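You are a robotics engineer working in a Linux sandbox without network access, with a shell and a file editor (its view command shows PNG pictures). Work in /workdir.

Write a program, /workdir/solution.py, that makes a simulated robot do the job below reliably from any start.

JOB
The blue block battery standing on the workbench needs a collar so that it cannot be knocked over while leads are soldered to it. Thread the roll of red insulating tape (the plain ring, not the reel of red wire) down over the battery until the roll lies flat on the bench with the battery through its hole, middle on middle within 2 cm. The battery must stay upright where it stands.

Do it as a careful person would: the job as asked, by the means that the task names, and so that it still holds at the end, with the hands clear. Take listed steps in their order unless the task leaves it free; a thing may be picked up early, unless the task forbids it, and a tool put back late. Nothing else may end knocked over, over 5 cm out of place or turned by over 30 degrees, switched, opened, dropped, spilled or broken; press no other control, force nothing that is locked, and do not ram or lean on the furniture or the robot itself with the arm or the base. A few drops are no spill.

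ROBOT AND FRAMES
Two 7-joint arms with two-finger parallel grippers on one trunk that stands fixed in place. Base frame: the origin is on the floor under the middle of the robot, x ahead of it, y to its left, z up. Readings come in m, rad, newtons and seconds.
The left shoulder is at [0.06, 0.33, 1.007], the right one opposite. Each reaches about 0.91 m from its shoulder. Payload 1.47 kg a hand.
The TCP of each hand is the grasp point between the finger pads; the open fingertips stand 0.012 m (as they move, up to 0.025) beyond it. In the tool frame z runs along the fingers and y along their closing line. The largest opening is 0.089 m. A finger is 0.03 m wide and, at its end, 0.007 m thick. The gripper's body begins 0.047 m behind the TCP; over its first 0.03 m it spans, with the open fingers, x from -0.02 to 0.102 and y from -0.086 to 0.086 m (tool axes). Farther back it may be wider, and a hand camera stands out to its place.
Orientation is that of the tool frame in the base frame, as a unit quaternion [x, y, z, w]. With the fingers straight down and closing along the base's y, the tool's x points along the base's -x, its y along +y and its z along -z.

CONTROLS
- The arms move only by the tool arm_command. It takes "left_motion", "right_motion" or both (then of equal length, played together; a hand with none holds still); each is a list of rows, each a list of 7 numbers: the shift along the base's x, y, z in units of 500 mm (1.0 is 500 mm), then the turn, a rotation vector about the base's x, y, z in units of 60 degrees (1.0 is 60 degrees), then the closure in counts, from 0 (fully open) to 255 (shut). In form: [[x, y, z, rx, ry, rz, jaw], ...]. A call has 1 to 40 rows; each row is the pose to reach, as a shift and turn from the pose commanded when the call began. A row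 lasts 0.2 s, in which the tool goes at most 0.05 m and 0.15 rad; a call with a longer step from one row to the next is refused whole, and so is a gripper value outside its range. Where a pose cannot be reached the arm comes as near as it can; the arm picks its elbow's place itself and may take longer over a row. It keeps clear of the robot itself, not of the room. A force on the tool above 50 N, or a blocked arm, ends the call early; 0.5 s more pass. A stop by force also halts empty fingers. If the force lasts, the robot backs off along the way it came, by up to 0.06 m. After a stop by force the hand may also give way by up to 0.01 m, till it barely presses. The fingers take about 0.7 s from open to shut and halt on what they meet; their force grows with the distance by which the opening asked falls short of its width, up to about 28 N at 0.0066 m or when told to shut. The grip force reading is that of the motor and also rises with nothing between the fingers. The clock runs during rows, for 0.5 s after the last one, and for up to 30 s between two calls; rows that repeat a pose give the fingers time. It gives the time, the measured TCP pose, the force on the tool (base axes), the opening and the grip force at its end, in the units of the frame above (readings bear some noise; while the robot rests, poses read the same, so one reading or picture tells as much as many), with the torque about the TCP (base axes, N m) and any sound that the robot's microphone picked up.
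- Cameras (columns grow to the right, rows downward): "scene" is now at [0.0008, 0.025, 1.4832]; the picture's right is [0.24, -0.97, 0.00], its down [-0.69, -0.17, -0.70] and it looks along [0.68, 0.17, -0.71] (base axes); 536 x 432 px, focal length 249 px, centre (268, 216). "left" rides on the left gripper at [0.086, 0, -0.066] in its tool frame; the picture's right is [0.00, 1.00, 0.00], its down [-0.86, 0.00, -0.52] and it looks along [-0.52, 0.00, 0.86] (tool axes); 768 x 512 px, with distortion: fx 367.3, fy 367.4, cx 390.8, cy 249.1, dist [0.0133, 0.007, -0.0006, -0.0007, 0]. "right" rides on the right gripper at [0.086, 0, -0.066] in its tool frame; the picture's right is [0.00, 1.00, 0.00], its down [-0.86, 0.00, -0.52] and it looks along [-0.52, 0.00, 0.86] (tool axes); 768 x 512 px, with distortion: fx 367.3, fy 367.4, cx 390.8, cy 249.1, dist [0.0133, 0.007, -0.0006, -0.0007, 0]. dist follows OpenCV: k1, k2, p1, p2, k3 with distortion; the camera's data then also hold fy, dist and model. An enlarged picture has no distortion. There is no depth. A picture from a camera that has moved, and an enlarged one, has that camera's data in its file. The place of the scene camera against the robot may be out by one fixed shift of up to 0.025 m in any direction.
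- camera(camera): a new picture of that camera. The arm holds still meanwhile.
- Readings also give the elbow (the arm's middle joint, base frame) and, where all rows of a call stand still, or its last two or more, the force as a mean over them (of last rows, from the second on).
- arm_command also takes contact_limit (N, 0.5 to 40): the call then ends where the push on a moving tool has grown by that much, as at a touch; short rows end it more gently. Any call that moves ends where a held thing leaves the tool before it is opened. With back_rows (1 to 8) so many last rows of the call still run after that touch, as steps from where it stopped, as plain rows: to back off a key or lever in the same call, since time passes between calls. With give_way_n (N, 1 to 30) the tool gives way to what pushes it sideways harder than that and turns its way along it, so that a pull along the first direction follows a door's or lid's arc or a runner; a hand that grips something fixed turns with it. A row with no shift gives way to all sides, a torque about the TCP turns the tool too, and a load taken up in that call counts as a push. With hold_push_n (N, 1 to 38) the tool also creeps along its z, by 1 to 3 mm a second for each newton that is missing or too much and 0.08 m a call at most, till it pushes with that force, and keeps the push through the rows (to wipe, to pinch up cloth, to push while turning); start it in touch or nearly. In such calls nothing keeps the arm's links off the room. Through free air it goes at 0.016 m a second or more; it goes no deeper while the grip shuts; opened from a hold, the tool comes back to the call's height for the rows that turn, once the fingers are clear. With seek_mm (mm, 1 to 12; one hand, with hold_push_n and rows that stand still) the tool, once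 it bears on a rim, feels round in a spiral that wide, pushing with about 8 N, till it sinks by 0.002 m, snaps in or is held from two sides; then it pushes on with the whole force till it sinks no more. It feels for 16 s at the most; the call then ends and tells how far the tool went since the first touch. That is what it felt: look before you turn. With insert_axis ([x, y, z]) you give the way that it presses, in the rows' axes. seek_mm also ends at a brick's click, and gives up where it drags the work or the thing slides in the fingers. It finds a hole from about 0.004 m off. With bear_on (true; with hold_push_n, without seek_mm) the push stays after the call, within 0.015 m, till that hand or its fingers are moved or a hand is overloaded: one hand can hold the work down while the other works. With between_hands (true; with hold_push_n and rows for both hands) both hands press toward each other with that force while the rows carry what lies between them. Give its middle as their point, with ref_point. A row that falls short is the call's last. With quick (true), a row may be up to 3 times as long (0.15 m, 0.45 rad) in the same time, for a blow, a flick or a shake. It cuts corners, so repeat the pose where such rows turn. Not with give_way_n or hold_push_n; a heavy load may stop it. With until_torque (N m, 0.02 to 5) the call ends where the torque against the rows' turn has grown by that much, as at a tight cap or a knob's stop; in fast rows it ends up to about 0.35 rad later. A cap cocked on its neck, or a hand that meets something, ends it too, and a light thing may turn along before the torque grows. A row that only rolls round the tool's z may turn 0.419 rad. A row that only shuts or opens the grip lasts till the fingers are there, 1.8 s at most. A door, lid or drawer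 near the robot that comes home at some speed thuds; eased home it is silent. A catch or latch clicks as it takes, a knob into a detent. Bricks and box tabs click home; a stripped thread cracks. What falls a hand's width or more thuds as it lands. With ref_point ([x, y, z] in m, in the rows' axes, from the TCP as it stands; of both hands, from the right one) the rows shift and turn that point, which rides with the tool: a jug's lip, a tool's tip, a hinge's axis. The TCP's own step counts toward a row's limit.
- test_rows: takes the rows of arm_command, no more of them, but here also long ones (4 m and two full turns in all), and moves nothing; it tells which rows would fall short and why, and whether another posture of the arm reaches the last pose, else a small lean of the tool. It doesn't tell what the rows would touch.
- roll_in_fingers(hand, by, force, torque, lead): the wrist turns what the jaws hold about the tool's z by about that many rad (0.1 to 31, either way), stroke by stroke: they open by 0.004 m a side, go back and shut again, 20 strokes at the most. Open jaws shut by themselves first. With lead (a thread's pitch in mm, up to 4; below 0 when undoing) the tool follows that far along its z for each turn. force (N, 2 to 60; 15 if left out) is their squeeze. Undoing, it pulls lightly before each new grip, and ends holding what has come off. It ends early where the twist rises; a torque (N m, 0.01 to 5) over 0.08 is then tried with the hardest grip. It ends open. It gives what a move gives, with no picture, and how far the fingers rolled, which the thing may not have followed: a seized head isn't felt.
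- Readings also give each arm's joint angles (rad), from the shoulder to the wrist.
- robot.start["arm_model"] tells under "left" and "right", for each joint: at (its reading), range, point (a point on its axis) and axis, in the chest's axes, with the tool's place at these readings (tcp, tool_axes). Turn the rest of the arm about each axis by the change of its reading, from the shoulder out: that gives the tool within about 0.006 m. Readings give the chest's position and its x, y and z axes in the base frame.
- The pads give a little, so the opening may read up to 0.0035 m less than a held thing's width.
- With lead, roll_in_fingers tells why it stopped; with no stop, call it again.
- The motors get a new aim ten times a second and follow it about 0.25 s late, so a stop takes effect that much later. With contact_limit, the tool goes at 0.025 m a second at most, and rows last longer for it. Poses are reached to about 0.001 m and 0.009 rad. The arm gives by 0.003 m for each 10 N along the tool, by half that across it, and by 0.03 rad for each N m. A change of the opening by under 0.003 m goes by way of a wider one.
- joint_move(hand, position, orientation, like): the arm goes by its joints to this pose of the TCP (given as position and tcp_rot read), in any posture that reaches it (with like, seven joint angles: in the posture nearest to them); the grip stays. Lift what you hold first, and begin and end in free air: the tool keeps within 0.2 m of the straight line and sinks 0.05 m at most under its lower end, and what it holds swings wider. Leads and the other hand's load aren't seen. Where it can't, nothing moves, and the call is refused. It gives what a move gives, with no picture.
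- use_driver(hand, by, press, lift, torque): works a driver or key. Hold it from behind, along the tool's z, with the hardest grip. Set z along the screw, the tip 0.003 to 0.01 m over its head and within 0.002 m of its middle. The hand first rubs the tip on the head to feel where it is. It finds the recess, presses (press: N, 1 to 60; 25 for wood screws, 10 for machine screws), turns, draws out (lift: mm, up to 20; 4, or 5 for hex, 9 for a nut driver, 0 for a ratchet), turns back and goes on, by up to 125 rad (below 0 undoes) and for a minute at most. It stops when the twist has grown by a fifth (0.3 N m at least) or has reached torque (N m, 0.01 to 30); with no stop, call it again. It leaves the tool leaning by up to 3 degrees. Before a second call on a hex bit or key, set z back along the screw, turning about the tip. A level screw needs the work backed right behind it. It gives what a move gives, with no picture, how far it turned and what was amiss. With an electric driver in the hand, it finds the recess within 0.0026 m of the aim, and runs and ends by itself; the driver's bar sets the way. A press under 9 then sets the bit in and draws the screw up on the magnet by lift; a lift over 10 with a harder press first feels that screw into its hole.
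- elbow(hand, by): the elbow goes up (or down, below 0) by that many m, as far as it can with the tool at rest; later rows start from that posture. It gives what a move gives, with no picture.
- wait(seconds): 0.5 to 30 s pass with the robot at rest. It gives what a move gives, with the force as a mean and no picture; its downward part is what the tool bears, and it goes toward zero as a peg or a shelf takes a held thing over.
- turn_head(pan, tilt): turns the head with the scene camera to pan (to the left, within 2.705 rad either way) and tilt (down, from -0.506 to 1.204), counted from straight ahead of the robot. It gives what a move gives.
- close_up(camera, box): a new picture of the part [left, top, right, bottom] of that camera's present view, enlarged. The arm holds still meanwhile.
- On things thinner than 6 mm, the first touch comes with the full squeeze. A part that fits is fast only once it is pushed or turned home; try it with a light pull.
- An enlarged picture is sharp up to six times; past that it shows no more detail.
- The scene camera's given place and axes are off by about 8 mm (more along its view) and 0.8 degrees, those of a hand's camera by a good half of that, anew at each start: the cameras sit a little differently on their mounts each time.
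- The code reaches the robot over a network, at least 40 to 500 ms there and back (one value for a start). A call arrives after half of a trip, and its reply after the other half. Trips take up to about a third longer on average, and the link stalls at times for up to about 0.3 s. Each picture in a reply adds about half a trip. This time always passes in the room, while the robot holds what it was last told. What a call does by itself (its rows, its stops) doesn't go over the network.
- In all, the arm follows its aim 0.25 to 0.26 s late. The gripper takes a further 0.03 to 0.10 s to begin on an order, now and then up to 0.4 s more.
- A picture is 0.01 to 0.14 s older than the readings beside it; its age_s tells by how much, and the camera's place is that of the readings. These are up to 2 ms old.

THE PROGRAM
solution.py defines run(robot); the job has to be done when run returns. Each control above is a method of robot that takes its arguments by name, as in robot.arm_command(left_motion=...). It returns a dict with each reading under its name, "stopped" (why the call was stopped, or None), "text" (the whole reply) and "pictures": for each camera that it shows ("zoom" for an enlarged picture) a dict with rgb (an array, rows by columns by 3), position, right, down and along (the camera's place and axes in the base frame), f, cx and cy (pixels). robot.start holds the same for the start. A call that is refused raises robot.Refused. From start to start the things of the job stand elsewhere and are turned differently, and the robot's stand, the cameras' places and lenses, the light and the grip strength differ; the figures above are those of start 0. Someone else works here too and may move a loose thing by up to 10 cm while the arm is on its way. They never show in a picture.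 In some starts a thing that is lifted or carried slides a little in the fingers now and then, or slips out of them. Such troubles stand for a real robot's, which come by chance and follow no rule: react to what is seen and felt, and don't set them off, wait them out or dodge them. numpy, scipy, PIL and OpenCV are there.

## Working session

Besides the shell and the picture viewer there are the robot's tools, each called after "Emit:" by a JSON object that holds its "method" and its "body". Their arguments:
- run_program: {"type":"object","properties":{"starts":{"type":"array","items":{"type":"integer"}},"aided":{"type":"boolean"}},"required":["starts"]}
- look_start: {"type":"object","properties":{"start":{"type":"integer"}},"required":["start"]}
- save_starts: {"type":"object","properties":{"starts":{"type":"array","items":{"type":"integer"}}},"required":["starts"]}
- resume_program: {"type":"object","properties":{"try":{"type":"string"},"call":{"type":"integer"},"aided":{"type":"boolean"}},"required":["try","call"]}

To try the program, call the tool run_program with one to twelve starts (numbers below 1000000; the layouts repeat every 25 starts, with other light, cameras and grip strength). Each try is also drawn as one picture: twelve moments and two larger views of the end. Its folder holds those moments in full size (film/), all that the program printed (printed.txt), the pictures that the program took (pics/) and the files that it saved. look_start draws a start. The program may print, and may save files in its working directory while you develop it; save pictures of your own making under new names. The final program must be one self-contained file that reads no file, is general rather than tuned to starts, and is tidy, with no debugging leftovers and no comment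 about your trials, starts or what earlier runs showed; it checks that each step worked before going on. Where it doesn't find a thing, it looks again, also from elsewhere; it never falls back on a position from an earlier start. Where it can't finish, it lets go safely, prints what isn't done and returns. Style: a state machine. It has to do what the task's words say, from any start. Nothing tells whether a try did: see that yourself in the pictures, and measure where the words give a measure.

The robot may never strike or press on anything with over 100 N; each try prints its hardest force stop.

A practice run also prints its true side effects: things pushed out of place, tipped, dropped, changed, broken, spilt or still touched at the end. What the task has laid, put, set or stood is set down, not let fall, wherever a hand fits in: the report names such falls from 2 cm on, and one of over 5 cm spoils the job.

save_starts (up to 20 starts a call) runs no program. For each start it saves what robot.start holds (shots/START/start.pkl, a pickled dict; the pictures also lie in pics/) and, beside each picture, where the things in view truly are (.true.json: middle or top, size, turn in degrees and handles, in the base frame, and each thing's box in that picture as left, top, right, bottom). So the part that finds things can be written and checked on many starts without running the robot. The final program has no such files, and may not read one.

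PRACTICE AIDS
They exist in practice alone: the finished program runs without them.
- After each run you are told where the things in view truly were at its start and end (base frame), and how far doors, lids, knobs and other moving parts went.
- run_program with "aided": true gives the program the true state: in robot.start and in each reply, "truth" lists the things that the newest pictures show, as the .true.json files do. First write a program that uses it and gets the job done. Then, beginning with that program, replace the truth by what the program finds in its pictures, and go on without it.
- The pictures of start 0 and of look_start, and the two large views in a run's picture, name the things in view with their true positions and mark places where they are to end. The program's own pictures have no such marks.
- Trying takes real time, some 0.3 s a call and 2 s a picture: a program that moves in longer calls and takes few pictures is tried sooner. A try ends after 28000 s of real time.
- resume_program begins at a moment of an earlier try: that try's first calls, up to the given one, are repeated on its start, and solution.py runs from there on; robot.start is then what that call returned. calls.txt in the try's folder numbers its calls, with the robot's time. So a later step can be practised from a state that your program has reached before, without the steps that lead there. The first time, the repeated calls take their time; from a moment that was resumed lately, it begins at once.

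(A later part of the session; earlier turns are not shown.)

View /tmp/m.png

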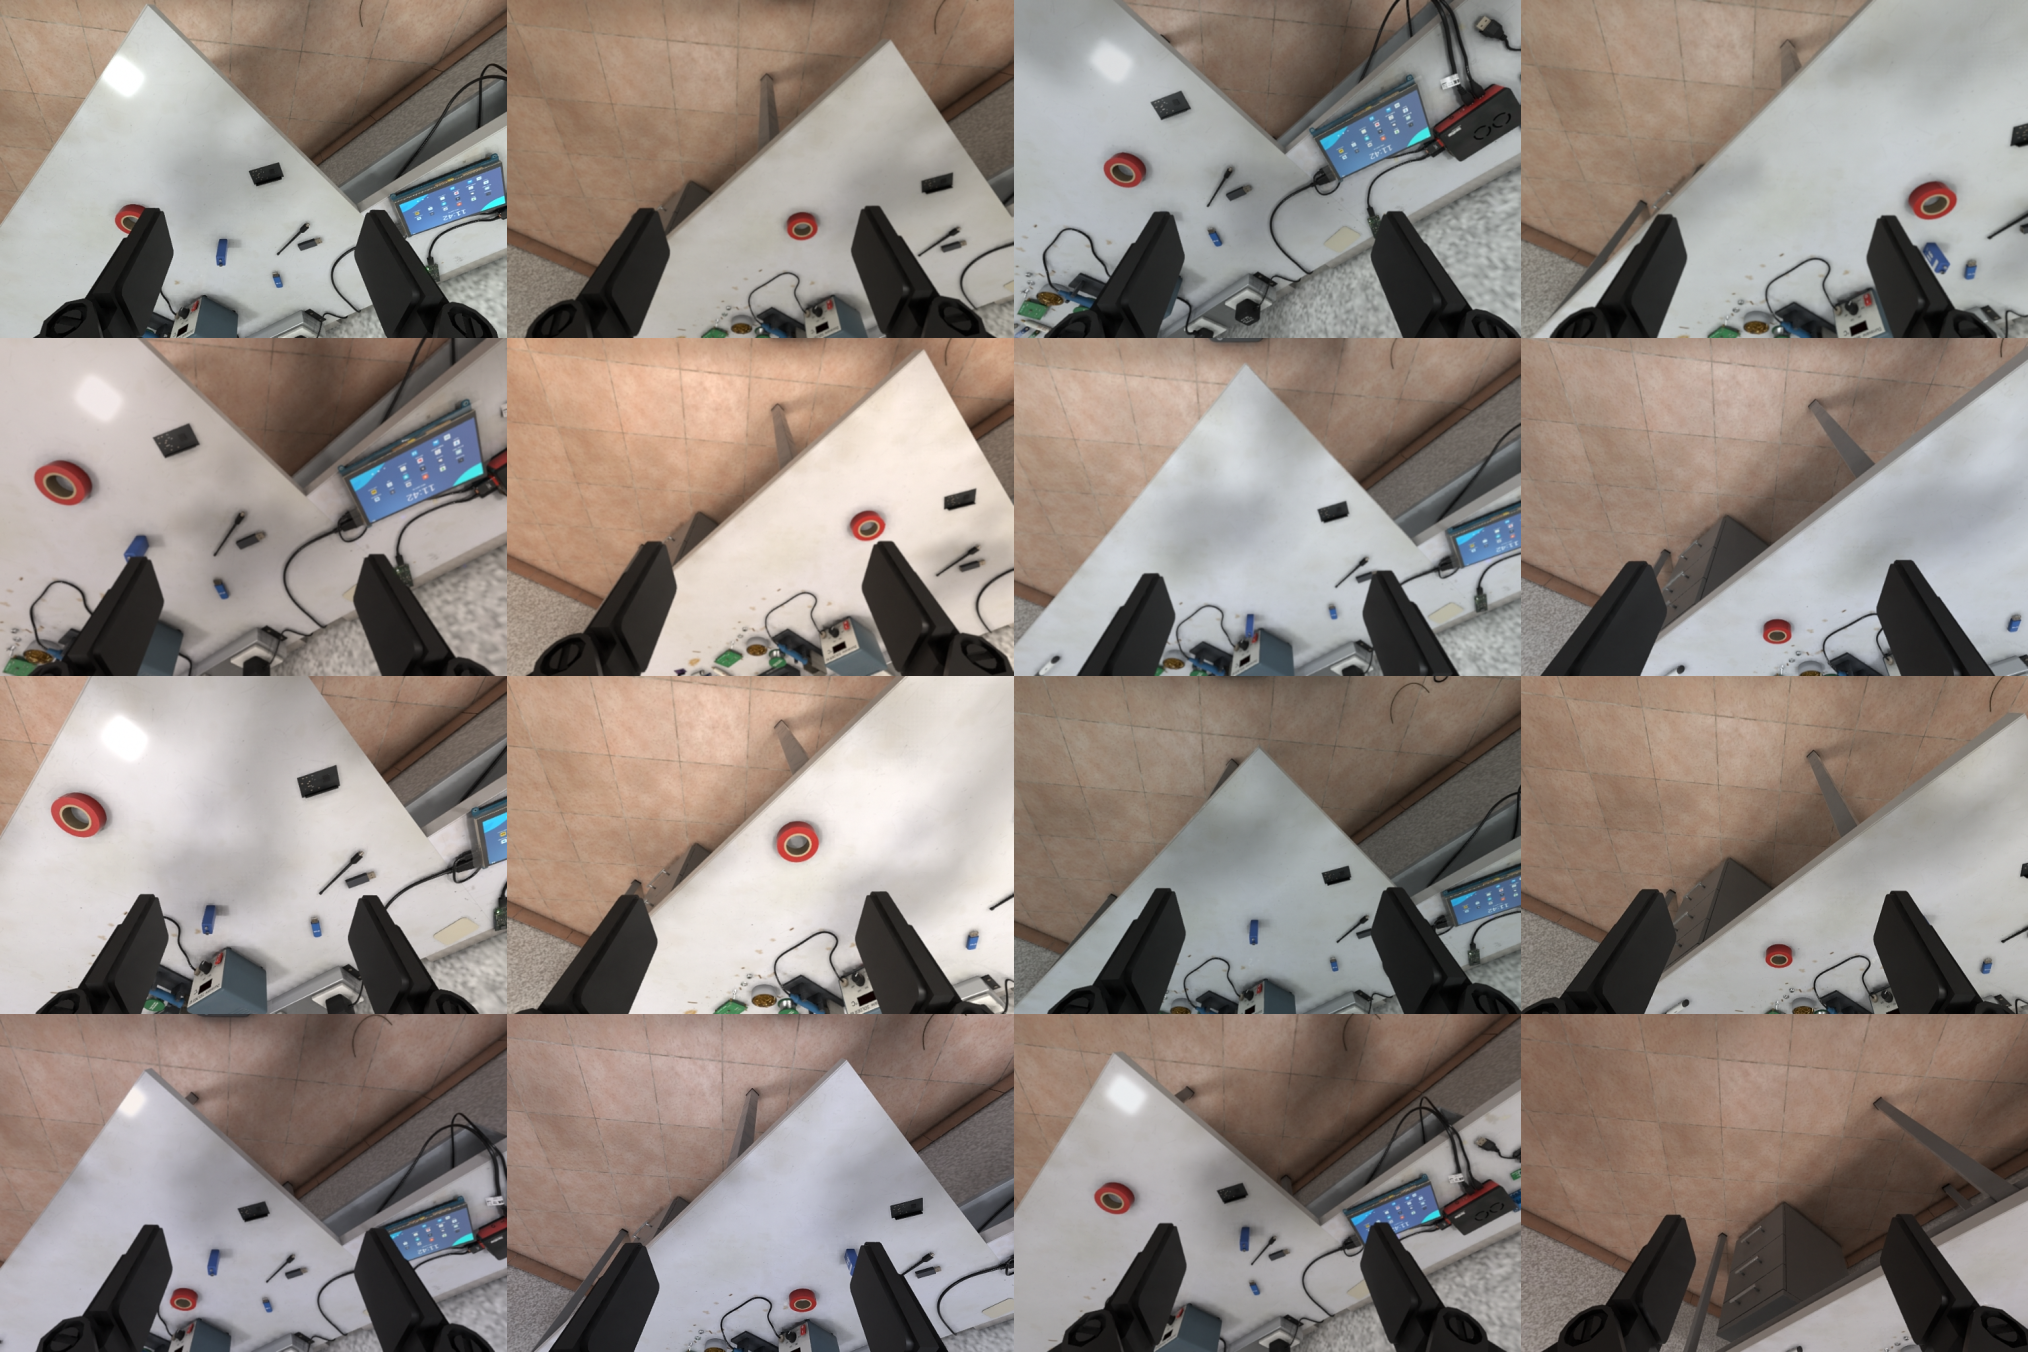

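```bash
mkdir -p /workdir/dev; cd /workdir; cat > dev/kin.py <<'E'
import numpy as np, pickle
from scipy.spatial.transform import Rotation as Rot
from scipy.optimize import least_squares
s=pickle.load(open('/workdir/shots/0/start.pkl','rb'))
def fk(m,q,pts=False):
    R=np.eye(3);t=np.zeros(3);P=[]
    for a,p,d in zip(m['axis'],m['point'],np.array(q)-m['at']):
        a=np.array(a)/np.linalg.norm(a);p=np.array(p)
        P.append(R@p+t+[0,0,1.007])
        r=Rot.from_rotvec(a*d).as_matrix()
        t=t+R@(p-r@p);R=R@r
    out=(R@np.array(m['tcp'])+t+[0,0,1.007],R@np.array(m['tool_axes']).T)
    return out+(np.array(P),) if pts else out
def ori(h,t):
    z=np.array([np.sin(t)*np.cos(h),np.sin(t)*np.sin(h),-np.cos(t)]);x=np.array([np.cos(t)*np.cos(h),np.cos(t)*np.sin(h),np.sin(t)])
    return np.c_[x,np.cross(z,x),z]
def ik(m,p,R,q0):
    def f(q):
        a,b=fk(m,q);return np.r_[a-p,0.3*Rot.from_matrix(b@R.T).as_rotvec(),1e-3*(q-q0)]
    rg=np.array(m['range']);r=least_squares(f,q0,bounds=(rg[:,0],rg[:,1]))
    return r.x,np.linalg.norm(r.fun[:6])
if __name__=='__main__':
    m=s['arm_model']['right']
    for t in [0,20,30,35,40,45,50,60]:
        out=[]
        for z in [0.815,0.88]:
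            best=0
            for d in np.arange(0.68,0.92,0.005):
                q,e=ik(m,np.array([0.06+d,-0.33,z]),ori(0,np.radians(t)),np.array([0,0.8,0,2.2,0,0.8,0.]))
                if e<5e-4:best=d;qb=q
            out.append((round(best,3),qb.round(2)))
        print(t,out)
    for t in [30,40,50]:
      for d in [0.4,0.5,0.6,0.7,0.8]:
        q,e=ik(m,np.array([0.06+d,-0.33,0.815]),ori(0,np.radians(t)),np.array([0,0.5,0,1.5,0,0.5,0.]));print(t,d,q.round(2),round(e,4))
E
python3 dev/kin.py; python3 -c "
import pickle
for i in range(13):
    s=pickle.load(open(f'/workdir/shots/{i}/start.pkl','rb'))
    print(i,s['left_joint angles'],s['right_joint angles'],[ (round(s['pictures'][c]['f'],1),s['pictures'][c]['rgb'].shape[:2]) for c in ['left','right']])
"
```

```text
0 [(np.float64(0.72), array([ 0.  ,  1.21,  0.  ,  0.58, -0.  ,  1.35,  0.  ])), (np.float64(0.71), array([ 0.  ,  1.09,  0.  ,  0.62, -0.  ,  1.44,  0.  ]))]
20 [(np.float64(0.805), array([-0.  ,  1.35,  0.  ,  0.44, -0.  ,  1.  ,  0.  ])), (np.float64(0.8), array([-0.  ,  1.24,  0.  ,  0.46, -0.  ,  1.09,  0.  ]))]
30 [(np.float64(0.835), array([ 0.  ,  1.31,  0.  ,  0.59, -0.  ,  0.71,  0.  ])), (np.float64(0.835), array([ 0.  ,  1.25,  0.  ,  0.53, -0.  ,  0.84,  0.  ]))]
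35 [(np.float64(0.85), array([ 0.  ,  1.36,  0.  ,  0.55, -0.  ,  0.61,  0.  ])), (np.float64(0.85), array([ 0.  ,  1.26,  0.  ,  0.56, -0.  ,  0.71,  0.  ]))]
40 [(np.float64(0.86), array([ 0.  ,  1.36,  0.  ,  0.61, -0.  ,  0.47,  0.  ])), (np.float64(0.865), array([ 0.  ,  1.32,  0.  ,  0.5 , -0.  ,  0.63,  0.  ]))]
45 [(np.float64(0.87), array([ 0.  ,  1.4 ,  0.  ,  0.6 , -0.  ,  0.36,  0.  ])), (np.float64(0.875), array([ 0.  ,  1.31,  0.  ,  0.56, -0.  ,  0.48,  0.  ]))]
50 [(np.float64(0.88), array([ 0.  ,  1.49,  0.  ,  0.47, -0.  ,  0.3 ,  0.  ])), (np.float64(0.885), array([ 0.  ,  1.36,  0.  ,  0.53, -0.  ,  0.38,  0.  ]))]
60 [(np.float64(0.885), array([ 0.  ,  1.53, -0.  ,  0.54, -0.  ,  0.03,  0.  ])), (np.float64(0.895), array([ 0.  ,  1.42, -0.  ,  0.55, -0.  ,  0.12,  0.  ]))]
30 0.4 [ 0.   -0.02  0.    2.9   0.   -0.26 -0.  ] 0.0
30 0.5 [ 0.    0.22 -0.    2.55  0.   -0.15 -0.  ] 0.0
30 0.6 [ 0.    0.44 -0.    2.18  0.   -0.    0.  ] 0.0
30 0.7 [ 0.    0.69 -0.    1.73 -0.    0.19  0.  ] 0.0
30 0.8 [ 0.    1.05 -0.    1.09 -0.    0.48  0.  ] 0.0
40 0.4 [ 0.    0.11  0.    2.97  0.   -0.64 -0.  ] 0.0
40 0.5 [ 0.    0.29 -0.    2.64  0.   -0.48 -0.  ] 0.0
40 0.6 [ 0.    0.48 -0.    2.27  0.   -0.31 -0.  ] 0.0
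40 0.7 [ 0.    0.7  -0.    1.86  0.   -0.11  0.  ] 0.0
40 0.8 [ 0.    0.99 -0.    1.3  -0.    0.15  0.  ] 0.0
50 0.4 [ 0.    0.34  0.    2.98  0.   -1.05 -0.  ] 0.0
50 0.5 [ 0.    0.42  0.    2.67  0.   -0.82 -0.  ] 0.0
50 0.6 [ 0.    0.56 -0.    2.32  0.   -0.62 -0.  ] 0.0
50 0.7 [ 0.    0.75 -0.    1.92  0.   -0.4  -0.  ] 0.0
50 0.8 [ 0.    1.01 -0.    1.4   0.   -0.14  0.  ] 0.0
0 [0.846, -0.349, -0.206, 1.981, -0.07, 1.503, -2.485] [1.508, -0.726, -0.92, 2.096, -0.557, 1.545, -2.393] [(367.3, (512, 768)), (367.3, (512, 768))]
1 [0.543, -0.342, -0.162, 2.059, -0.056, 1.421, -2.744] [0.955, -0.33, -0.284, 1.97, -0.091, 1.491, -2.449] [(367.3, (512, 768)), (367.3, (512, 768))]
2 [1.473, -0.836, -0.979, 1.864, -0.681, 1.775, -2.615] [0.97, -0.171, -0.45, 2.002, -0.077, 1.295, -2.595] [(367.3, (512, 768)), (367.3, (512, 768))]
3 [1.658, -0.778, -1.22, 1.833, -0.721, 1.62, -2.621] [0.991, -0.34, -0.314, 1.887, -0.103, 1.58, -2.45] [(367.3, (512, 768)), (367.3, (512, 768))]
4 [0.77, -0.367, -0.155, 1.969, -0.056, 1.536, -2.515] [1.124, -0.559, -0.635, 2.147, -0.321, 1.466, -2.543] [(367.3, (512, 768)), (367.3, (512, 768))]
5 [0.391, -0.059, 0.056, 1.838, 0.003, 1.363, -2.695] [1.147, -0.367, -0.632, 2.054, -0.216, 1.391, -2.557] [(367.3, (512, 768)), (367.3, (512, 768))]
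6 [0.829, -0.34, -0.19, 1.963, -0.063, 1.513, -2.489] [1.574, -0.688, -0.857, 2.002, -0.501, 1.625, -2.325] [(367.3, (512, 768)), (367.3, (512, 768))]
7 [0.679, -0.447, -0.117, 2.115, -0.051, 1.47, -2.562] [0.96, -0.353, -0.297, 2.039, -0.103, 1.442, -2.447] [(367.3, (512, 768)), (367.3, (512, 768))]
8 [1.644, -0.78, -0.963, 1.843, -0.632, 1.766, -2.435] [-0.808, -0.269, 0.188, 1.981, 0.051, 1.426, 2.506] [(367.3, (512, 768)), (367.3, (512, 768))]
9 [0.771, -0.372, -0.161, 1.934, -0.058, 1.574, -2.52] [1.15, -0.382, -0.649, 2.122, -0.234, 1.335, -2.552] [(367.3, (512, 768)), (367.3, (512, 768))]
10 [1.157, -0.536, -0.452, 1.995, -0.225, 1.635, -2.395] [1.15, -0.384, -0.654, 2.142, -0.237, 1.316, -2.55] [(367.3, (512, 768)), (367.3, (512, 768))]
11 [-1.15, -0.635, 0.93, 2.114, 0.499, 1.457, 2.754] [0.836, -0.274, -0.171, 2.053, -0.047, 1.358, -2.459] [(367.3, (512, 768)), (367.3, (512, 768))]
12 [0.883, -0.316, -0.223, 1.967, -0.07, 1.484, -2.464] [1.471, -0.756, -0.993, 2.143, -0.614, 1.492, -2.456] [(367.3, (512, 768)), (367.3, (512, 768))]
```

```bash
cd /workdir; cat > dev/lib.py <<'E'
import numpy as np, pickle
from scipy.spatial.transform import Rotation as Rot
def ori(h,t):
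    z=np.array([np.sin(t)*np.cos(h),np.sin(t)*np.sin(h),-np.cos(t)]);x=np.array([np.cos(t)*np.cos(h),np.cos(t)*np.sin(h),np.sin(t)])
    return np.c_[x,np.cross(z,x),z]
class H:
    def __init__(s,robot,hand):
        s.r=robot;s.h=hand;s.last=robot.start;s.log=[]
        s.p=np.array(s.last[hand+'_position']);s.R=Rot.from_quat(s.last[hand+'_tcp_rot']).as_matrix();s.jaw=0
    def rep(s,o,tag):
        s.last=o;s.log.append((tag,o))
        h=s.h
        if h+'_position' in o:
            R=Rot.from_quat(o[h+'_tcp_rot']).as_matrix()
            print(tag,'t',o['time_s'],'dp',np.round(1000*(np.array(o[h+'_position'])-s.p),1),'dr',np.round(Rot.from_matrix(R@s.R.T).as_rotvec(),4),'q',o[h+'_joint angles'],'F',o[h+'_contact_force'],'w',o[h+'_width'],o[h+'_gripper_force'],o['stopped'],list(o.get('pictures',{})))
        return o
    def jm(s,p,R,like=None):
        k={} if like is None else dict(like=list(map(float,like)))
        o=s.r.joint_move(hand=s.h,position=list(map(float,p)),orientation=Rot.from_matrix(R).as_quat().tolist(),**k)
        s.p=np.array(p,float);s.R=R
        return s.rep(o,'jm')
    def go(s,p,R=None,jaw=None,step=0.03,hold=1,**k):
        R=s.R if R is None else R
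        if jaw is not None:s.jaw=jaw
        d=np.array(p)-s.p;w=Rot.from_matrix(R@s.R.T).as_rotvec()
        n=int(max(1,np.ceil(np.linalg.norm(d)/step),np.ceil(np.linalg.norm(w)/0.12)))
        rows=[[*(d*min(i,n)/n/0.5).tolist(),*(w*min(i,n)/n/np.radians(60)).tolist(),s.jaw] for i in range(1,n+1+hold)]
        o=s.r.arm_command(**{s.h+'_motion':rows},**k)
        s.p=np.array(p,float);s.R=R
        return s.rep(o,'go')
    def cam(s,c=None):
        o=s.r.camera(camera=c or s.h);s.log.append(('cam',o));return o
    def zoom(s,box,c=None):
        o=s.r.close_up(camera=c or s.h,box=[int(b) for b in box]);s.log.append(('zoom',o));return o
    def save(s,n='log.pkl'):
        pickle.dump(s.log,open(n,'wb'))
def proj(c,P):
    d=np.array(P)-c['position'];z=d@c['along']
    return np.array([c['cx']+c['f']*(d@c['right'])/z,c['cy']+c['f']*(d@c['down'])/z])
def truth(o,n):
    t=o['truth']
    t=t['things'] if isinstance(t,dict) else t
    return np.array([x for x in t if x['name']==n][0]['centre'])
E
cat > solution.py <<'E'
import sys,os
sys.path.insert(0,'/workdir/dev')
from lib import *
def run(robot):
    print(os.getcwd())
    T=truth(robot.start,'insulating tape');B=truth(robot.start,'block battery')
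    h=H(robot,'right')
    hd=np.arctan2(T[1]+0.33,T[0]-0.06);th=np.radians(35)
    R=ori(hd,th)
    o=h.jm([0.62,-0.10,1.05],R,[hd,0.3,0,1.6,0,0.4,0]);print(o['text'])
    o=h.cam();print(o['text'], o.keys())
    f=np.array([np.cos(hd),np.sin(hd),0])
    o=h.go(T-f*0.035+[0,0,0.08]);print(o['text'])
    c=h.cam()['pictures']['right'];u=proj(c,T)
    o=h.zoom([u[0]-96,u[1]-96,u[0]+96,u[1]+96]);print(o['text'],{k:(v if k!='rgb' else v.shape) for k,v in o['pictures']['zoom'].items()})
    hd=np.arctan2(B[1]+0.33,B[0]-0.06);f=np.array([np.cos(hd),np.sin(hd),0]);R=ori(hd,th)
    h.go(h.p+[0,0,0.04])
    o=h.go(B-f*0.035+[0,0,0.09],R)
    c=h.cam()['pictures']['right'];u=proj(c,B)
    h.zoom([u[0]-64,u[1]-64,u[0]+64,u[1]+64])
    o=h.go(B-f*0.12+[0,0,0.07],R)
    c=h.cam()['pictures']['right'];u=proj(c,B)
    h.zoom([u[0]-96,u[1]-96,u[0]+96,u[1]+96])
    o=robot.test_rows(right_motion=[[0.4,0,0,0,0,0,0],[0.8,0,0,0,0,0,0]]);print(o)
    h.cam('scene')
    h.save()
E
```

```text
(no output)
```

Emit:
{"method": "run_program", "body": {"starts": [1], "aided": true}}

```text
start 1: the program crashed; ended at 12 s after 12 calls; force stops 0; side effects: none; picture: runs/002_start1/film.png
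truly, at the start (base frame, m): insulating tape middle [0.66, -0.035, 0.809], turned -35.0 degrees; white workbench top top [1.16, -0.156, 0.8], turned -45.0 degrees; block battery middle [0.733, 0.127, 0.824], turned 0.0 degrees; black spare board middle [0.559, 0.212, 0.804], turned -71.0 degrees; stub aerial middle [0.717, 0.269, 0.804], turned 59.0 degrees; usb extender middle [0.728, 0.306, 0.804], turned 28.0 degrees
truly, at the end (base frame, m): insulating tape middle [0.66, -0.035, 0.809], turned -35.0 degrees; white workbench top top [1.16, -0.156, 0.8], turned -45.0 degrees; block battery middle [0.733, 0.127, 0.824], turned 0.0 degrees; black spare board middle [0.559, 0.212, 0.804], turned -71.0 degrees; stub aerial middle [0.717, 0.269, 0.804], turned 59.0 degrees; usb extender middle [0.728, 0.306, 0.804], turned 28.0 degrees; soldering station switch middle [0.916, 0.051, 0.827], turned to -10.0 degrees (shut -10.0, open 10.0); blue memory stick middle [0.85, 0.245, 0.804], turned 105.0 degrees; soldering iron cord middle [0.901, -0.082, 0.808]; heat dial middle [0.94, 0.021, 0.83], turned to -125.0 degrees (shut -125.0, open 125.0); soldering station middle [0.99, 0.071, 0.846], turned -45.0 degrees; touch lead micro plug middle [0.674, 0.464, 0.807], turned 32.0 degrees; large video plug middle [0.696, 0.465, 0.806], turned 32.0 degrees; soldering iron middle [1.05, -0.06, 0.838], turned 135.0 degrees; iron stand middle [1.058, -0.052, 0.827], turned -45.0 degrees
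truly, parts that move: soldering station switch turns from -10 (shut) to 10 (open) degrees: -10 at the start, -10 to -10 on the way, -10 at the end; heat dial turns from -125 (shut) to 125 (open) degrees: -125 at the start, -125 to -125 on the way, -125 at the end
)
go t 5.6 dp [-0.6  0.5 -0.3] dr [-0.0007 -0.0003  0.0017] q [0.545, 0.36, -0.073, 2.093, 0.141, 0.079, -0.113] F [-0.1, -0.4, -0.5] w 0.0889 0.2 None []
time_s: 5.6
left_position: [0.4164, 0.2015, 1.0787]
left_tcp_rot: [0.0, 1.0, 0.0, 0.0]
left_contact_force: [-0.4, -1.2, 0.6]
left_torque: [0.01, 0.01, -0.01]
left_width: 0.0889
left_gripper_force: 0.0
left_joint angles: [0.543, -0.342, -0.162, 2.059, -0.056, 1.421, -2.744]
left_elbow: [0.0217, 0.3612, 1.3009]
right_position: [0.628, -0.0499, 0.8887]
right_tcp_rot: [0.929, 0.217, 0.293, -0.068]
right_contact_force: [-0.1, -0.4, -0.5]
right_torque: [0.0, 0.02, -0.01]
right_width: 0.0889
right_gripper_force: 0.2
right_joint angles: [0.545, 0.36, -0.073, 2.093, 0.141, 0.079, -0.113]
right_elbow: [0.1907, -0.2545, 1.2619]
right joints allow a turn about the tool's z of: [3.84, -3.84]
chest position: [-0.0001, 0.0001, 1.0071]
chest axes: [[1.0, 0.0, 0.0], [0.0, 1.0, 0.0], [0.0, 0.0, 1.0]]
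head pan, tilt: [0.106, 0.949]
2.67 times; it has an f, cx and cy of its own {'position': array([ 0.6569, -0.0353,  0.9924]), 'right': array([ 0.4415, -0.8973, -0.001 ]), 'down': array([-0.8953, -0.4404, -0.0665]), 'along': array([ 0.0593,  0.0302, -0.9978]), 'f': 980.7, 'cx': 377.9, 'cy': 208.1, 'age_s': 0.045, 'rgb': (512, 768, 3)}
go t 7.4 dp [ 0.2 -0.9  0.4] dr [-0.0002 -0.0002 -0.0001] q [0.565, 0.283, -0.105, 2.068, 0.112, 0.182, -0.087] F [0.5, 0.0, 0.0] w 0.0889 0.0 None []
go t 9.6 dp [ 0.9 -0.4 -0.5] dr [-0.0032  0.0001  0.0004] q [0.635, 0.77, -0.052, 1.337, 0.068, 0.428, -0.044] F [-0.4, -0.7, 0.3] w 0.0889 0.0 None []
go t 11.4 dp [-1.2 -0.4 -0.4] dr [-0.0014  0.0007  0.001 ] q [0.644, 0.513, -0.045, 1.831, 0.07, 0.188, -0.051] F [0.6, -0.6, 0.1] w 0.0889 0.1 None []
Traceback (most recent call last):
  File "solution.py", line 23, in run
    h.zoom([u[0]-96,u[1]-96,u[0]+96,u[1]+96])
    ~~~~~~^^^^^^^^^^^^^^^^^^^^^^^^^^^^^^^^^^^
  File "/workdir/dev/lib.py", line 34, in zoom
    o=s.r.close_up(camera=c or s.h,box=[int(b) for b in box]);s.log.append(('zoom',o));return o
Refused: -4 is not a number from 0 to 512
```

```bash
cd /workdir; ls runs/002_start1 runs/002_start1/pics; cat runs/002_start1/calls.txt; head -c 1800 runs/002_start1/printed.txt
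```

```text
runs/002_start1:
calls.txt
film
film.png
pics
printed.txt
solution.py

runs/002_start1/pics:
000_left.json
000_left.png
000_right.json
000_right.png
000_scene.json
000_scene.png
002_right.json
002_right.png
005_right.json
005_right.png
006_zoom.json
006_zoom.png
009_right.json
009_right.png
010_zoom.json
010_zoom.png
013_right.json
013_right.png
1 3.4 s joint_move
2 3.5 s camera
3 5.6 s arm_command
4 5.8 s camera
5 6.1 s close_up
6 7.4 s arm_command
7 9.6 s arm_command
8 9.7 s camera
9 9.9 s close_up
10 11.4 s arm_command
11 11.6 s camera
/workdir/runs/002_start1
jm t 3.4 dp [-0.3 -0.2  0.2] dr [ 0.0017 -0.0024  0.0026] q [0.517, 0.031, -0.134, 2.019, 0.101, 0.483, -0.152] F [0.2, 0.2, -0.1] w 0.0889 0.1 None []
time_s: 3.4
left_position: [0.4164, 0.2015, 1.0787]
left_tcp_rot: [0.0, 1.0, 0.0, 0.0]
left_contact_force: [0.2, -0.9, -0.7]
left_torque: [0.0, 0.02, 0.0]
left_width: 0.0889
left_gripper_force: 0.0
left_joint angles: [0.543, -0.342, -0.162, 2.059, -0.056, 1.421, -2.744]
left_elbow: [0.0217, 0.3612, 1.3009]
right_position: [0.6197, -0.1002, 1.0502]
right_tcp_rot: [0.928, 0.217, 0.294, -0.069]
right_contact_force: [0.2, 0.2, -0.1]
right_torque: [0.0, 0.0, 0.01]
right_width: 0.0889
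right_gripper_force: 0.1
right_joint angles: [0.517, 0.031, -0.134, 2.019, 0.101, 0.483, -0.152]
right_elbow: [0.1175, -0.3031, 1.2989]
chest position: [-0.0001, 0.0001, 1.0071]
chest axes: [[1.0, 0.0, 0.0], [0.0, 1.0, 0.0], [0.0, 0.0, 1.0]]
head pan, tilt: [0.106, 0.949]
taken dict_keys(['stopped', 'text', 'taken', 'truth', 'pictures'])
go t 5.6 dp [-0.6  0.5 -0.3] dr [-0.0007 -0.0003  0.0017] q [0.545, 0.36, -0.073, 2.093, 0.141, 0.079, -0.113] F [-0.1, -0.4, -0.5] w 0.0889 0.2 None []
time_s: 5.6
left_position: [0.4164, 0.2015, 1.0787]
left_tcp_rot: [0.0, 1.0, 0.0, 0.0]
left_contact_force: [-0.4, -1.2, 0.6]
left_torque: [0.01, 0.01, -0.01]
left_width: 0.0889
left_gripper_force: 0.0
left_joint angles: [0.543, -0.342, -0.162, 2.059, -0.056, 1.421, -2.744]
left_elbow: [0.0217, 0.3612, 1.3009]
right_position: [0.628, -0.0499, 0.8887]
right_tcp_rot: [0.929, 0.217, 0.293, -0.068]
right_contact_force: [-0.1, -0.4, -0.5]
right_torque: [0.0, 0.02, -0.01]
right_width: 0.0889
right_gripper_force: 0.2
right_joint angles: [0.545, 0.36, -0.073, 2.093, 0.141, 0.079, -0.113]
right_elbow: [0.1907, -0.2545, 1.2619]
right joints allow a 
```

```bash
cd /workdir; cat > dev/mont.py <<'E'
import sys,cv2,numpy as np,os
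def mont(fs,cols=2,scale=1.0,out='/tmp/m.png'):
    ims=[]
    for f in fs:
        im=cv2.imread(f) if isinstance(f,str) else f
        c=np.zeros((int(512*scale),int(768*scale),3),np.uint8)
        k=min(c.shape[0]/im.shape[0],c.shape[1]/im.shape[1])
        im=cv2.resize(im,None,fx=k,fy=k,interpolation=cv2.INTER_AREA)[:c.shape[0],:c.shape[1]]
        c[:im.shape[0],:im.shape[1]]=im
        if isinstance(f,str):cv2.putText(c,'/'.join(f.split('/')[-3::2]),(4,14),0,0.45,(0,255,255),1)
        ims.append(c)
    while len(ims)%cols:ims.append(np.zeros_like(ims[0]))
    cv2.imwrite(out,np.vstack([np.hstack(ims[i:i+cols]) for i in range(0,len(ims),cols)]))
if __name__=='__main__':
    mont(sys.argv[3:],int(sys.argv[1]),float(sys.argv[2]))
E
python3 dev/mont.py 2 1 runs/002_start1/pics/{002_right,005_right,006_zoom,009_right,010_zoom,013_right}.png
```

```text
(no output)
```

View /tmp/m.png

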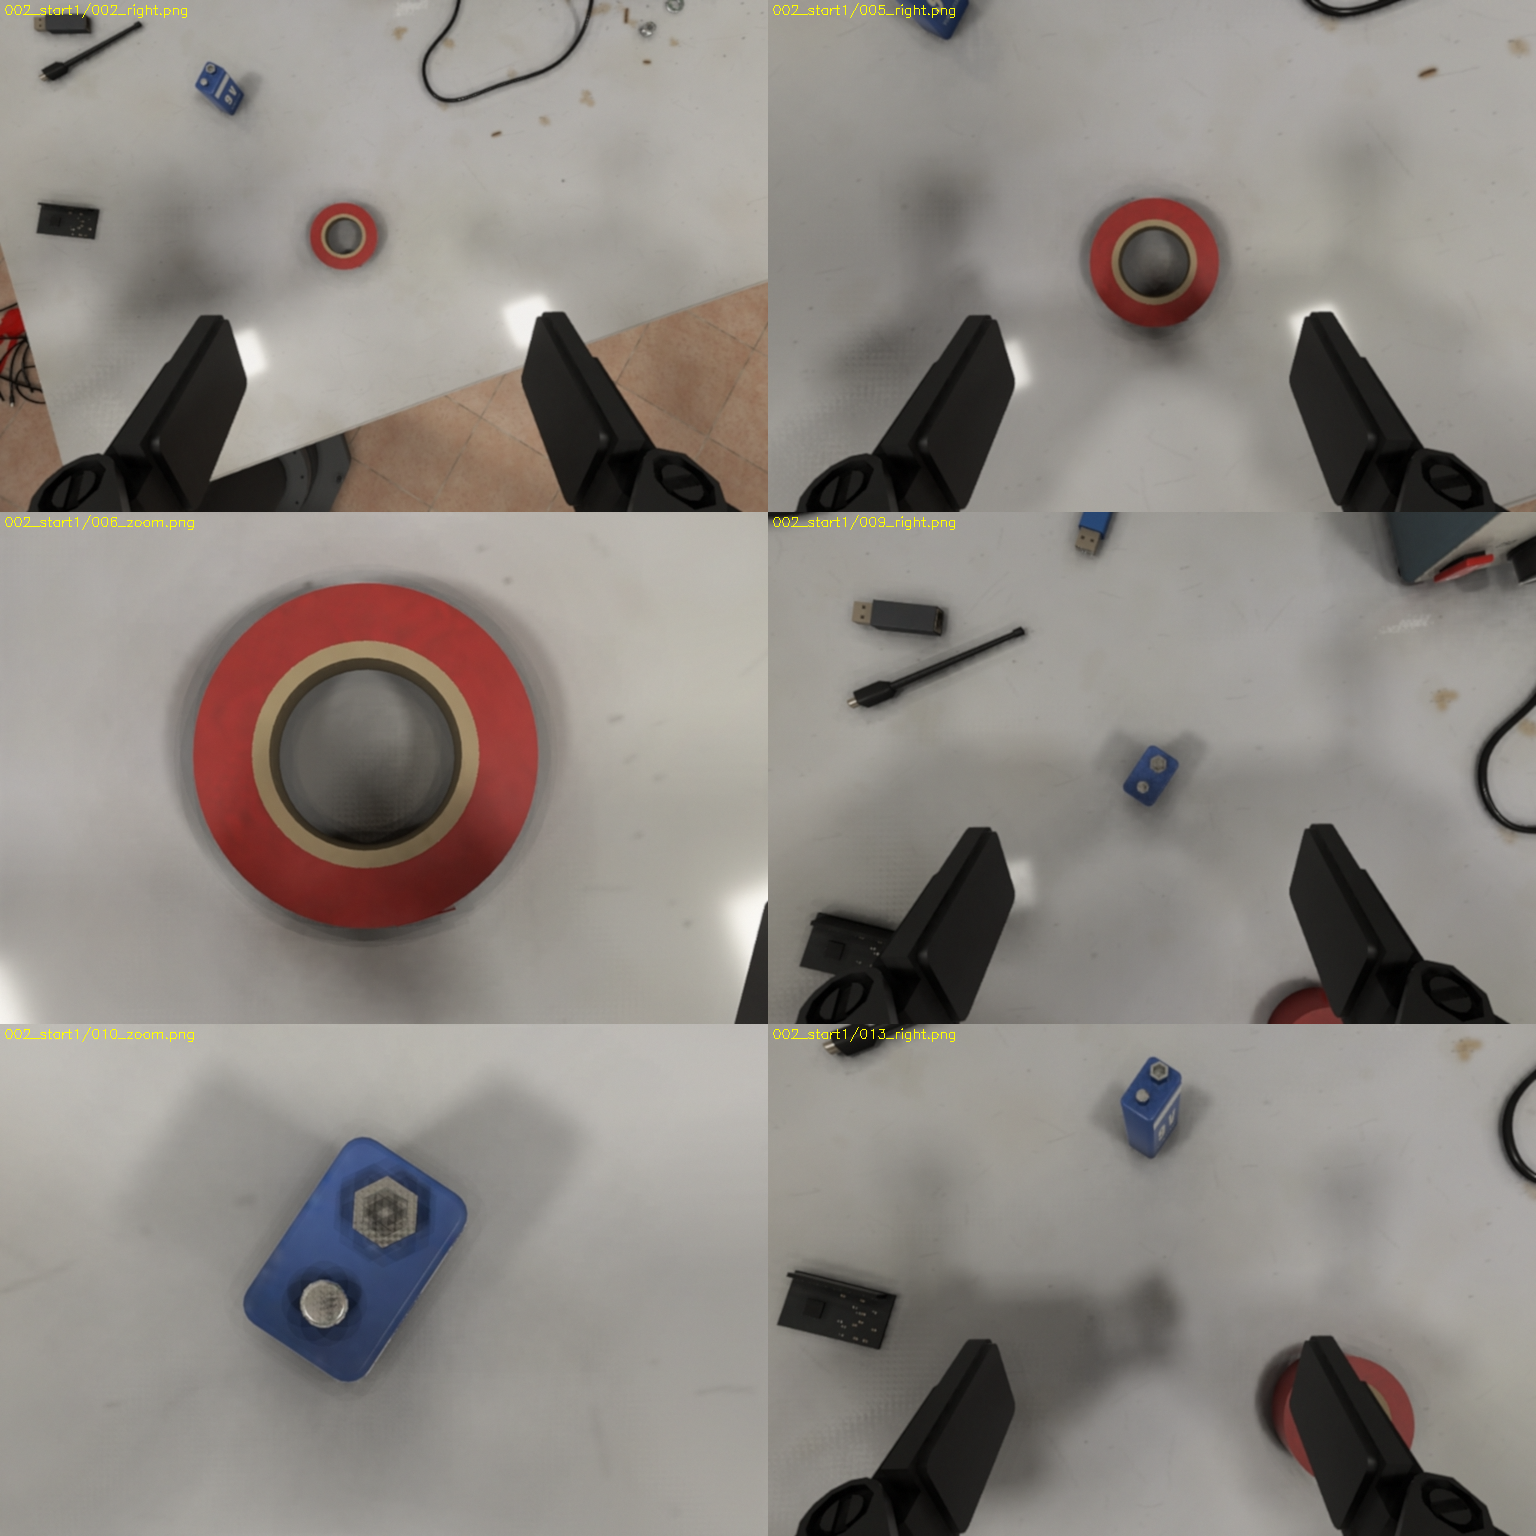

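```bash
cd /workdir; sed -i 's/box=\[int(b) for b in box\]/box=[int(np.clip(b,0,m)) for b,m in zip(box,[768,512,768,512])]/' dev/lib.py; cat > solution.py <<'E'
import sys,os
sys.path.insert(0,'/workdir/dev')
from lib import *
def run(robot):
    T=truth(robot.start,'insulating tape');B=truth(robot.start,'block battery')
    h=H(robot,'right')
    hd=np.arctan2(T[1]+0.33,T[0]-0.06);th=np.radians(45)
    R=ori(hd,th);f=np.array([np.cos(hd),np.sin(hd),0])
    o=h.jm(T+[0,0,0.2],R,[hd,0.3,0,1.9,0,0.1,0])
    T=truth(h.cam(),'insulating tape')
    G=np.r_[T[:2],0.8]-f*0.004
    h.go(G+[0,0,0.06]);T=truth(h.cam(),'insulating tape');G=np.r_[T[:2],0.8]-f*0.004
    h.go(G+[0,0,0.035])
    o=h.go(G+[0,0,0.010],contact_limit=3,step=0.004);print(o['text'])
    p=np.array(o['right_position']);h.p=p
    h.cam()
    h.go(p+[0,0,0.008]);h.cam()
    o=h.go(h.p,jaw=255,hold=3);print(o['text'])
    h.cam()
    h.go(h.p+[0,0,0.065]);h.cam()
    hd=np.arctan2(B[1]+0.33,B[0]-0.06);f=np.array([np.cos(hd),np.sin(hd),0]);R=ori(hd,th)
    z=h.p[2]
    h.go(np.r_[B[:2],z]-f*0.06,R);B=truth(h.cam(),'block battery')
    P=np.r_[B[:2],z]-f*0.004
    h.go(P);h.cam()
    for d in [[1,0,0],[2,0,0],[1,0,0],[0,0,0],[0,1,0],[0,2,0],[0,0,0],[0,0,0],[0,0,-3],[0,0,-6],[0,0,-9]]:
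        h.go(P+np.array(d)/1000)
    h.cam();h.zoom([384-192,384-128,384+192,384+128])
    for k in range(8):
        o=h.go(h.p-[0,0,0.008],contact_limit=2,step=0.004)
        h.cam()
        if o['stopped']:print(o['text']);break
    h.p=np.array(o['right_position'])
    h.go(h.p,jaw=30,hold=3);h.cam()
    h.go(h.p+[0,0,0.08]);h.cam()
    h.save()
E
```

```text
(no output)
```

Emit:
{"method": "run_program", "body": {"starts": [1], "aided": true}}

```text
start 1: the program ran to its end; ended at 46 s after 50 calls; force stops 0; side effects: none; picture: runs/003_start1/film.png
truly, at the start (base frame, m): insulating tape middle [0.66, -0.035, 0.809], turned -35.0 degrees; white workbench top top [1.16, -0.156, 0.8], turned -45.0 degrees; block battery middle [0.733, 0.127, 0.824], turned 0.0 degrees; black spare board middle [0.559, 0.212, 0.804], turned -71.0 degrees; stub aerial middle [0.717, 0.269, 0.804], turned 59.0 degrees; usb extender middle [0.728, 0.306, 0.804], turned 28.0 degrees
truly, at the end (base frame, m): insulating tape middle [0.732, 0.127, 0.809], turned -28.0 degrees; white workbench top top [1.16, -0.156, 0.8], turned -45.0 degrees; block battery middle [0.733, 0.127, 0.824], turned 0.0 degrees; stub aerial middle [0.717, 0.269, 0.804], turned 59.0 degrees; blue memory stick middle [0.85, 0.245, 0.804], turned 105.0 degrees; usb extender middle [0.728, 0.306, 0.804], turned 28.0 degrees; black spare board middle [0.559, 0.212, 0.804], turned -71.0 degrees; soldering station switch middle [0.916, 0.051, 0.827], turned to -10.0 degrees (shut -10.0, open 10.0); heat dial middle [0.94, 0.021, 0.83], turned to -125.0 degrees (shut -125.0, open 125.0); soldering station middle [0.99, 0.071, 0.846], turned -45.0 degrees; soldering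 iron cord middle [0.901, -0.082, 0.808]; touch lead micro plug middle [0.674, 0.464, 0.807], turned 32.0 degrees; large video plug middle [0.696, 0.465, 0.806], turned 32.0 degrees; computer mains adapter middle [1.047, 0.311, 0.849], turned -45.0 degrees; soldering iron middle [1.05, -0.06, 0.838], turned 135.0 degrees; iron stand middle [1.058, -0.052, 0.827], turned -45.0 degrees
truly, parts that move: soldering station switch turns from -10 (shut) to 10 (open) degrees: -10 at the start, -10 to -10 on the way, -10 at the end; heat dial turns from -125 (shut) to 125 (open) degrees: -125 at the start, -125 to -125 on the way, -125 at the end
  0.5] dr [-0.0021  0.0016 -0.004 ] q [0.63, 0.922, -0.038, 1.325, 0.087, 0.113, -0.056] F [0.0, 0.1, -0.1] w 0.0622 28.2 None []
go t 34.4 dp [-1.   0.   0.4] dr [-0.0021  0.0016 -0.004 ] q [0.63, 0.935, -0.037, 1.323, 0.087, 0.099, -0.056] F [0.0, 0.7, -0.3] w 0.0622 27.4 None []
go t 36.0 dp [-0.8  0.8 -0.1] dr [-0.0021  0.0016 -0.004 ] q [0.63, 0.955, -0.037, 1.316, 0.087, 0.087, -0.054] F [-0.7, 0.1, -0.7] w 0.0622 27.7 None []
go t 37.7 dp [-0.5 -0.5  0.6] dr [-0.0021  0.0016 -0.004 ] q [0.627, 0.967, -0.033, 1.316, 0.087, 0.077, -0.058] F [-0.7, 0.7, -0.7] w 0.0622 28.0 None []
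go t 39.4 dp [-0.5 -0.2  0.4] dr [-0.0021  0.0016 -0.004 ] q [0.625, 0.984, -0.031, 1.311, 0.087, 0.065, -0.058] F [0.2, -0.3, -0.2] w 0.0622 27.5 None []
go t 41.0 dp [-1.3 -0.6  0. ] dr [-0.0021  0.0016 -0.004 ] q [0.625, 0.998, -0.03, 1.311, 0.086, 0.051, -0.058] F [0.1, -0.2, 0.1] w 0.0622 28.1 None []
go t 42.4 dp [-0.7 -0.4  8. ] dr [-0.0021  0.0016 -0.004 ] q [0.625, 1.002, -0.03, 1.306, 0.086, 0.052, -0.058] F [0.1, -0.3, 0.7] w 0.0622 28.3 stopped in row 2 (right hand): the force on the tool changed by as much as was asked; the commanded pose now lies on the row's line, as far along as the tool got []
time_s: 42.4
left_position: [0.4164, 0.2015, 1.0787]
left_tcp_rot: [0.0, 1.0, 0.0, 0.0]
left_contact_force: [-0.3, 0.7, -0.6]
left_torque: [0.02, -0.01, 0.02]
left_width: 0.0889
left_gripper_force: 0.1
left_joint angles: [0.543, -0.342, -0.162, 2.059, -0.056, 1.421, -2.744]
left_elbow: [0.0217, 0.3612, 1.3009]
right_position: [0.729, 0.1244, 0.8273]
right_tcp_rot: [0.884, 0.27, 0.365, -0.111]
right_contact_force: [0.1, -0.3, 0.7]
right_torque: [-0.01, 0.01, -0.03]
right_width: 0.0622
right_gripper_force: 28.3
right_joint angles: [0.625, 1.002, -0.03, 1.306, 0.086, 0.052, -0.058]
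right_elbow: [0.2844, -0.1683, 1.1204]
right joints allow a turn about the tool's z of: [3.84, -3.84]
chest position: [-0.0001, 0.0001, 1.0071]
chest axes: [[1.0, 0.0, 0.0], [0.0, 1.0, 0.0], [0.0, 0.0, 1.0]]
head pan, tilt: [0.106, 0.949]
stopped in row 2 (right hand): the force on the tool changed by as much as was asked; the commanded pose now lies on the row's line, as far along as the tool got
go t 44.2 dp [0.  0.1 0. ] dr [-0.0021  0.0016 -0.004 ] q [0.625, 1.002, -0.03, 1.306, 0.086, 0.052, -0.058] F [-0.1, -0.2, 0.9] w 0.0779 0.0 None []
go t 45.9 dp [-0.8  0.9  0.6] dr [-0.0021  0.0016 -0.004 ] q [0.635, 0.853, -0.045, 1.325, 0.079, 0.182, -0.045] F [0.0, -0.2, 0.4] w 0.0779 0.1 None []
```

```bash
cd /workdir; grep -E '^(go|jm)' runs/003_start1/printed.txt | cut -c1-210; ls runs/003_start1/pics | grep png | tr '\n' ' '; python3 dev/mont.py 4 0.62 $(ls runs/003_start1/pics/*.png | tail -n +4 | sed -n '1,12p;15p;18,20p')
```

```text
jm t 3.5 dp [ 0.5 -0.2  0.2] dr [-0.0005 -0.0013  0.0037] q [0.541, 0.248, -0.08, 1.983, 0.093, 0.129, -0.077] F [0.4, 0.1, 0.0] w 0.0889 0.1 None []
go t 5.6 dp [ 0.2 -0.2 -1.3] dr [-0.0002 -0.0004 -0.0029] q [0.449, 0.531, 0.031, 2.07, 0.11, -0.244, -0.103] F [-0.1, -0.4, -0.5] w 0.0889 0.2 None []
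go t 6.9 dp [ 1.6 -1.6 -0.8] dr [-0.002  -0.0009 -0.0036] q [0.433, 0.593, 0.044, 2.056, 0.099, -0.295, -0.103] F [-0.2, -0.3, 0.6] w 0.0889 0.0 None []
go t 8.9 dp [0.6 0.2 9.3] dr [-0.0002 -0.0004 -0.0029] q [0.435, 0.632, 0.045, 2.047, 0.098, -0.325, -0.101] F [-0.2, -0.4, 0.6] w 0.0889 0.1 stopped in row 7 (right hand): the force on the tool changed by as m
go t 10.1 dp [-0.4 -0.5  0.1] dr [-0.002  -0.0009 -0.0036] q [0.438, 0.611, 0.042, 2.054, 0.101, -0.309, -0.101] F [0.4, 0.2, 0.8] w 0.0889 0.1 None []
go t 12.0 dp [-0.3 -0.5  0.3] dr [-0.0002 -0.0004 -0.0029] q [0.436, 0.611, 0.044, 2.054, 0.101, -0.309, -0.101] F [-0.2, -0.1, -0.2] w 0.0622 27.8 None []
go t 13.7 dp [-1.3  0.3 -0.9] dr [-0.0008  0.0021 -0.0031] q [0.471, 0.452, 0.007, 2.073, 0.117, -0.169, -0.101] F [-0.1, -0.2, -0.7] w 0.0622 27.2 None []
go t 15.7 dp [-0.8  1.8 -0.6] dr [-0.0028  0.0014 -0.0023] q [0.637, 0.695, -0.031, 1.656, 0.096, 0.009, -0.07] F [-0.2, 0.6, -0.1] w 0.0622 28.1 None []
go t 17.2 dp [ 0.9  0.1 -0.6] dr [-0.0021  0.0016 -0.004 ] q [0.632, 0.885, -0.044, 1.316, 0.089, 0.157, -0.056] F [-0.6, -0.4, 0.7] w 0.0622 27.9 None []
go t 18.5 dp [ 1.   0.2 -0.7] dr [-0.0021  0.0016 -0.004 ] q [0.632, 0.888, -0.044, 1.309, 0.087, 0.161, -0.056] F [-0.4, -0.4, 0.0] w 0.0622 27.7 None []
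go t 19.5 dp [ 1.1  0.5 -0.7] dr [-0.0021  0.0016 -0.004 ] q [0.63, 0.892, -0.042, 1.302, 0.087, 0.164, -0.056] F [-0.9, 0.2, -0.1] w 0.0622 28.1 None []
go t 20.6 dp [ 0.3 -0.5 -0.5] dr [-0.0021  0.0016 -0.004 ] q [0.632, 0.885, -0.042, 1.316, 0.087, 0.159, -0.056] F [-0.7, 0.1, -0.1] w 0.0622 27.2 None []
go t 21.6 dp [-0.3 -0.1  0.2] dr [-0.0021  0.0016 -0.004 ] q [0.634, 0.88, -0.044, 1.323, 0.087, 0.155, -0.054] F [-0.9, 0.2, -1.0] w 0.0622 27.8 None []
go t 22.7 dp [-0.2 -0.3 -0.3] dr [-0.0033 -0.0007 -0.005 ] q [0.637, 0.883, -0.045, 1.319, 0.087, 0.157, -0.052] F [0.8, 0.4, -0.6] w 0.0622 27.2 None []
go t 23.7 dp [-0.4 -0.3 -0.7] dr [-0.0033 -0.0007 -0.005 ] q [0.639, 0.885, -0.047, 1.316, 0.087, 0.159, -0.051] F [-0.3, -0.8, -0.3] w 0.0622 27.9 None []
go t 24.8 dp [-1.3 -0.3 -0.8] dr [-0.0021  0.0016 -0.004 ] q [0.635, 0.878, -0.045, 1.33, 0.087, 0.152, -0.054] F [0.2, 0.3, -1.3] w 0.0622 27.8 None []
go t 25.8 dp [-1.3 -0.3 -0.9] dr [-0.0021  0.0016 -0.004 ] q [0.635, 0.878, -0.045, 1.33, 0.087, 0.152, -0.054] F [0.0, -0.4, 0.2] w 0.0622 28.0 None []
go t 27.1 dp [-1.4 -0.2  0.3] dr [-0.0021  0.0016 -0.004 ] q [0.635, 0.881, -0.044, 1.33, 0.087, 0.148, -0.054] F [0.4, 0.3, -0.2] w 0.0622 27.8 None []
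go t 28.1 dp [-0.9 -1.   0.4] dr [-0.0021  0.0016 -0.004 ] q [0.632, 0.885, -0.042, 1.332, 0.087, 0.143, -0.056] F [-0.1, 0.1, 0.5] w 0.0622 28.0 None []
go t 29.2 dp [-1.  -0.1  0.6] dr [-0.0033 -0.0007 -0.005 ] q [0.634, 0.892, -0.044, 1.328, 0.087, 0.14, -0.054] F [-0.2, -0.4, 0.8] w 0.0622 28.0 None []
go t 31.1 dp [-1.1 -0.2 -0. ] dr [-0.0021  0.0016 -0.004 ] q [0.632, 0.906, -0.04, 1.328, 0.087, 0.124, -0.054] F [0.2, 0.4, -0.3] w 0.0622 28.2 None []
go t 32.7 dp [-0.9 -0.2  0.5] dr [-0.0021  0.0016 -0.004 ] q [0.63, 0.922, -0.038, 1.325, 0.087, 0.113, -0.056] F [0.0, 0.1, -0.1] w 0.0622 28.2 None []
go t 34.4 dp [-1.   0.   0.4] dr [-0.0021  0.0016 -0.004 ] q [0.63, 0.935, -0.037, 1.323, 0.087, 0.099, -0.056] F [0.0, 0.7, -0.3] w 0.0622 27.4 None []
go t 36.0 dp [-0.8  0.8 -0.1] dr [-0.0021  0.0016 -0.004 ] q [0.63, 0.955, -0.037, 1.316, 0.087, 0.087, -0.054] F [-0.7, 0.1, -0.7] w 0.0622 27.7 None []
go t 37.7 dp [-0.5 -0.5  0.6] dr [-0.0021  0.0016 -0.004 ] q [0.627, 0.967, -0.033, 1.316, 0.087, 0.077, -0.058] F [-0.7, 0.7, -0.7] w 0.0622 28.0 None []
go t 39.4 dp [-0.5 -0.2  0.4] dr [-0.0021  0.0016 -0.004 ] q [0.625, 0.984, -0.031, 1.311, 0.087, 0.065, -0.058] F [0.2, -0.3, -0.2] w 0.0622 27.5 None []
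go t 41.0 dp [-1.3 -0.6  0. ] dr [-0.0021  0.0016 -0.004 ] q [0.625, 0.998, -0.03, 1.311, 0.086, 0.051, -0.058] F [0.1, -0.2, 0.1] w 0.0622 28.1 None []
go t 42.4 dp [-0.7 -0.4  8. ] dr [-0.0021  0.0016 -0.004 ] q [0.625, 1.002, -0.03, 1.306, 0.086, 0.052, -0.058] F [0.1, -0.3, 0.7] w 0.0622 28.3 stopped in row 2 (right hand): the force on the tool changed by a
go t 44.2 dp [0.  0.1 0. ] dr [-0.0021  0.0016 -0.004 ] q [0.625, 1.002, -0.03, 1.306, 0.086, 0.052, -0.058] F [-0.1, -0.2, 0.9] w 0.0779 0.0 None []
go t 45.9 dp [-0.8  0.9  0.6] dr [-0.0021  0.0016 -0.004 ] q [0.635, 0.853, -0.045, 1.325, 0.079, 0.182, -0.045] F [0.0, -0.2, 0.4] w 0.0779 0.1 None []
000_left.png 000_right.png 000_scene.png 002_right.png 005_right.png 008_right.png 010_right.png 013_right.png 015_right.png 017_right.png 020_right.png 034_right.png 035_zoom.png 037_right.png 039_right.png 042_right.png 044_right.png 046_right.png 048_right.png 051_right.png 053_right.png 055_right.png 058_right.png 
```

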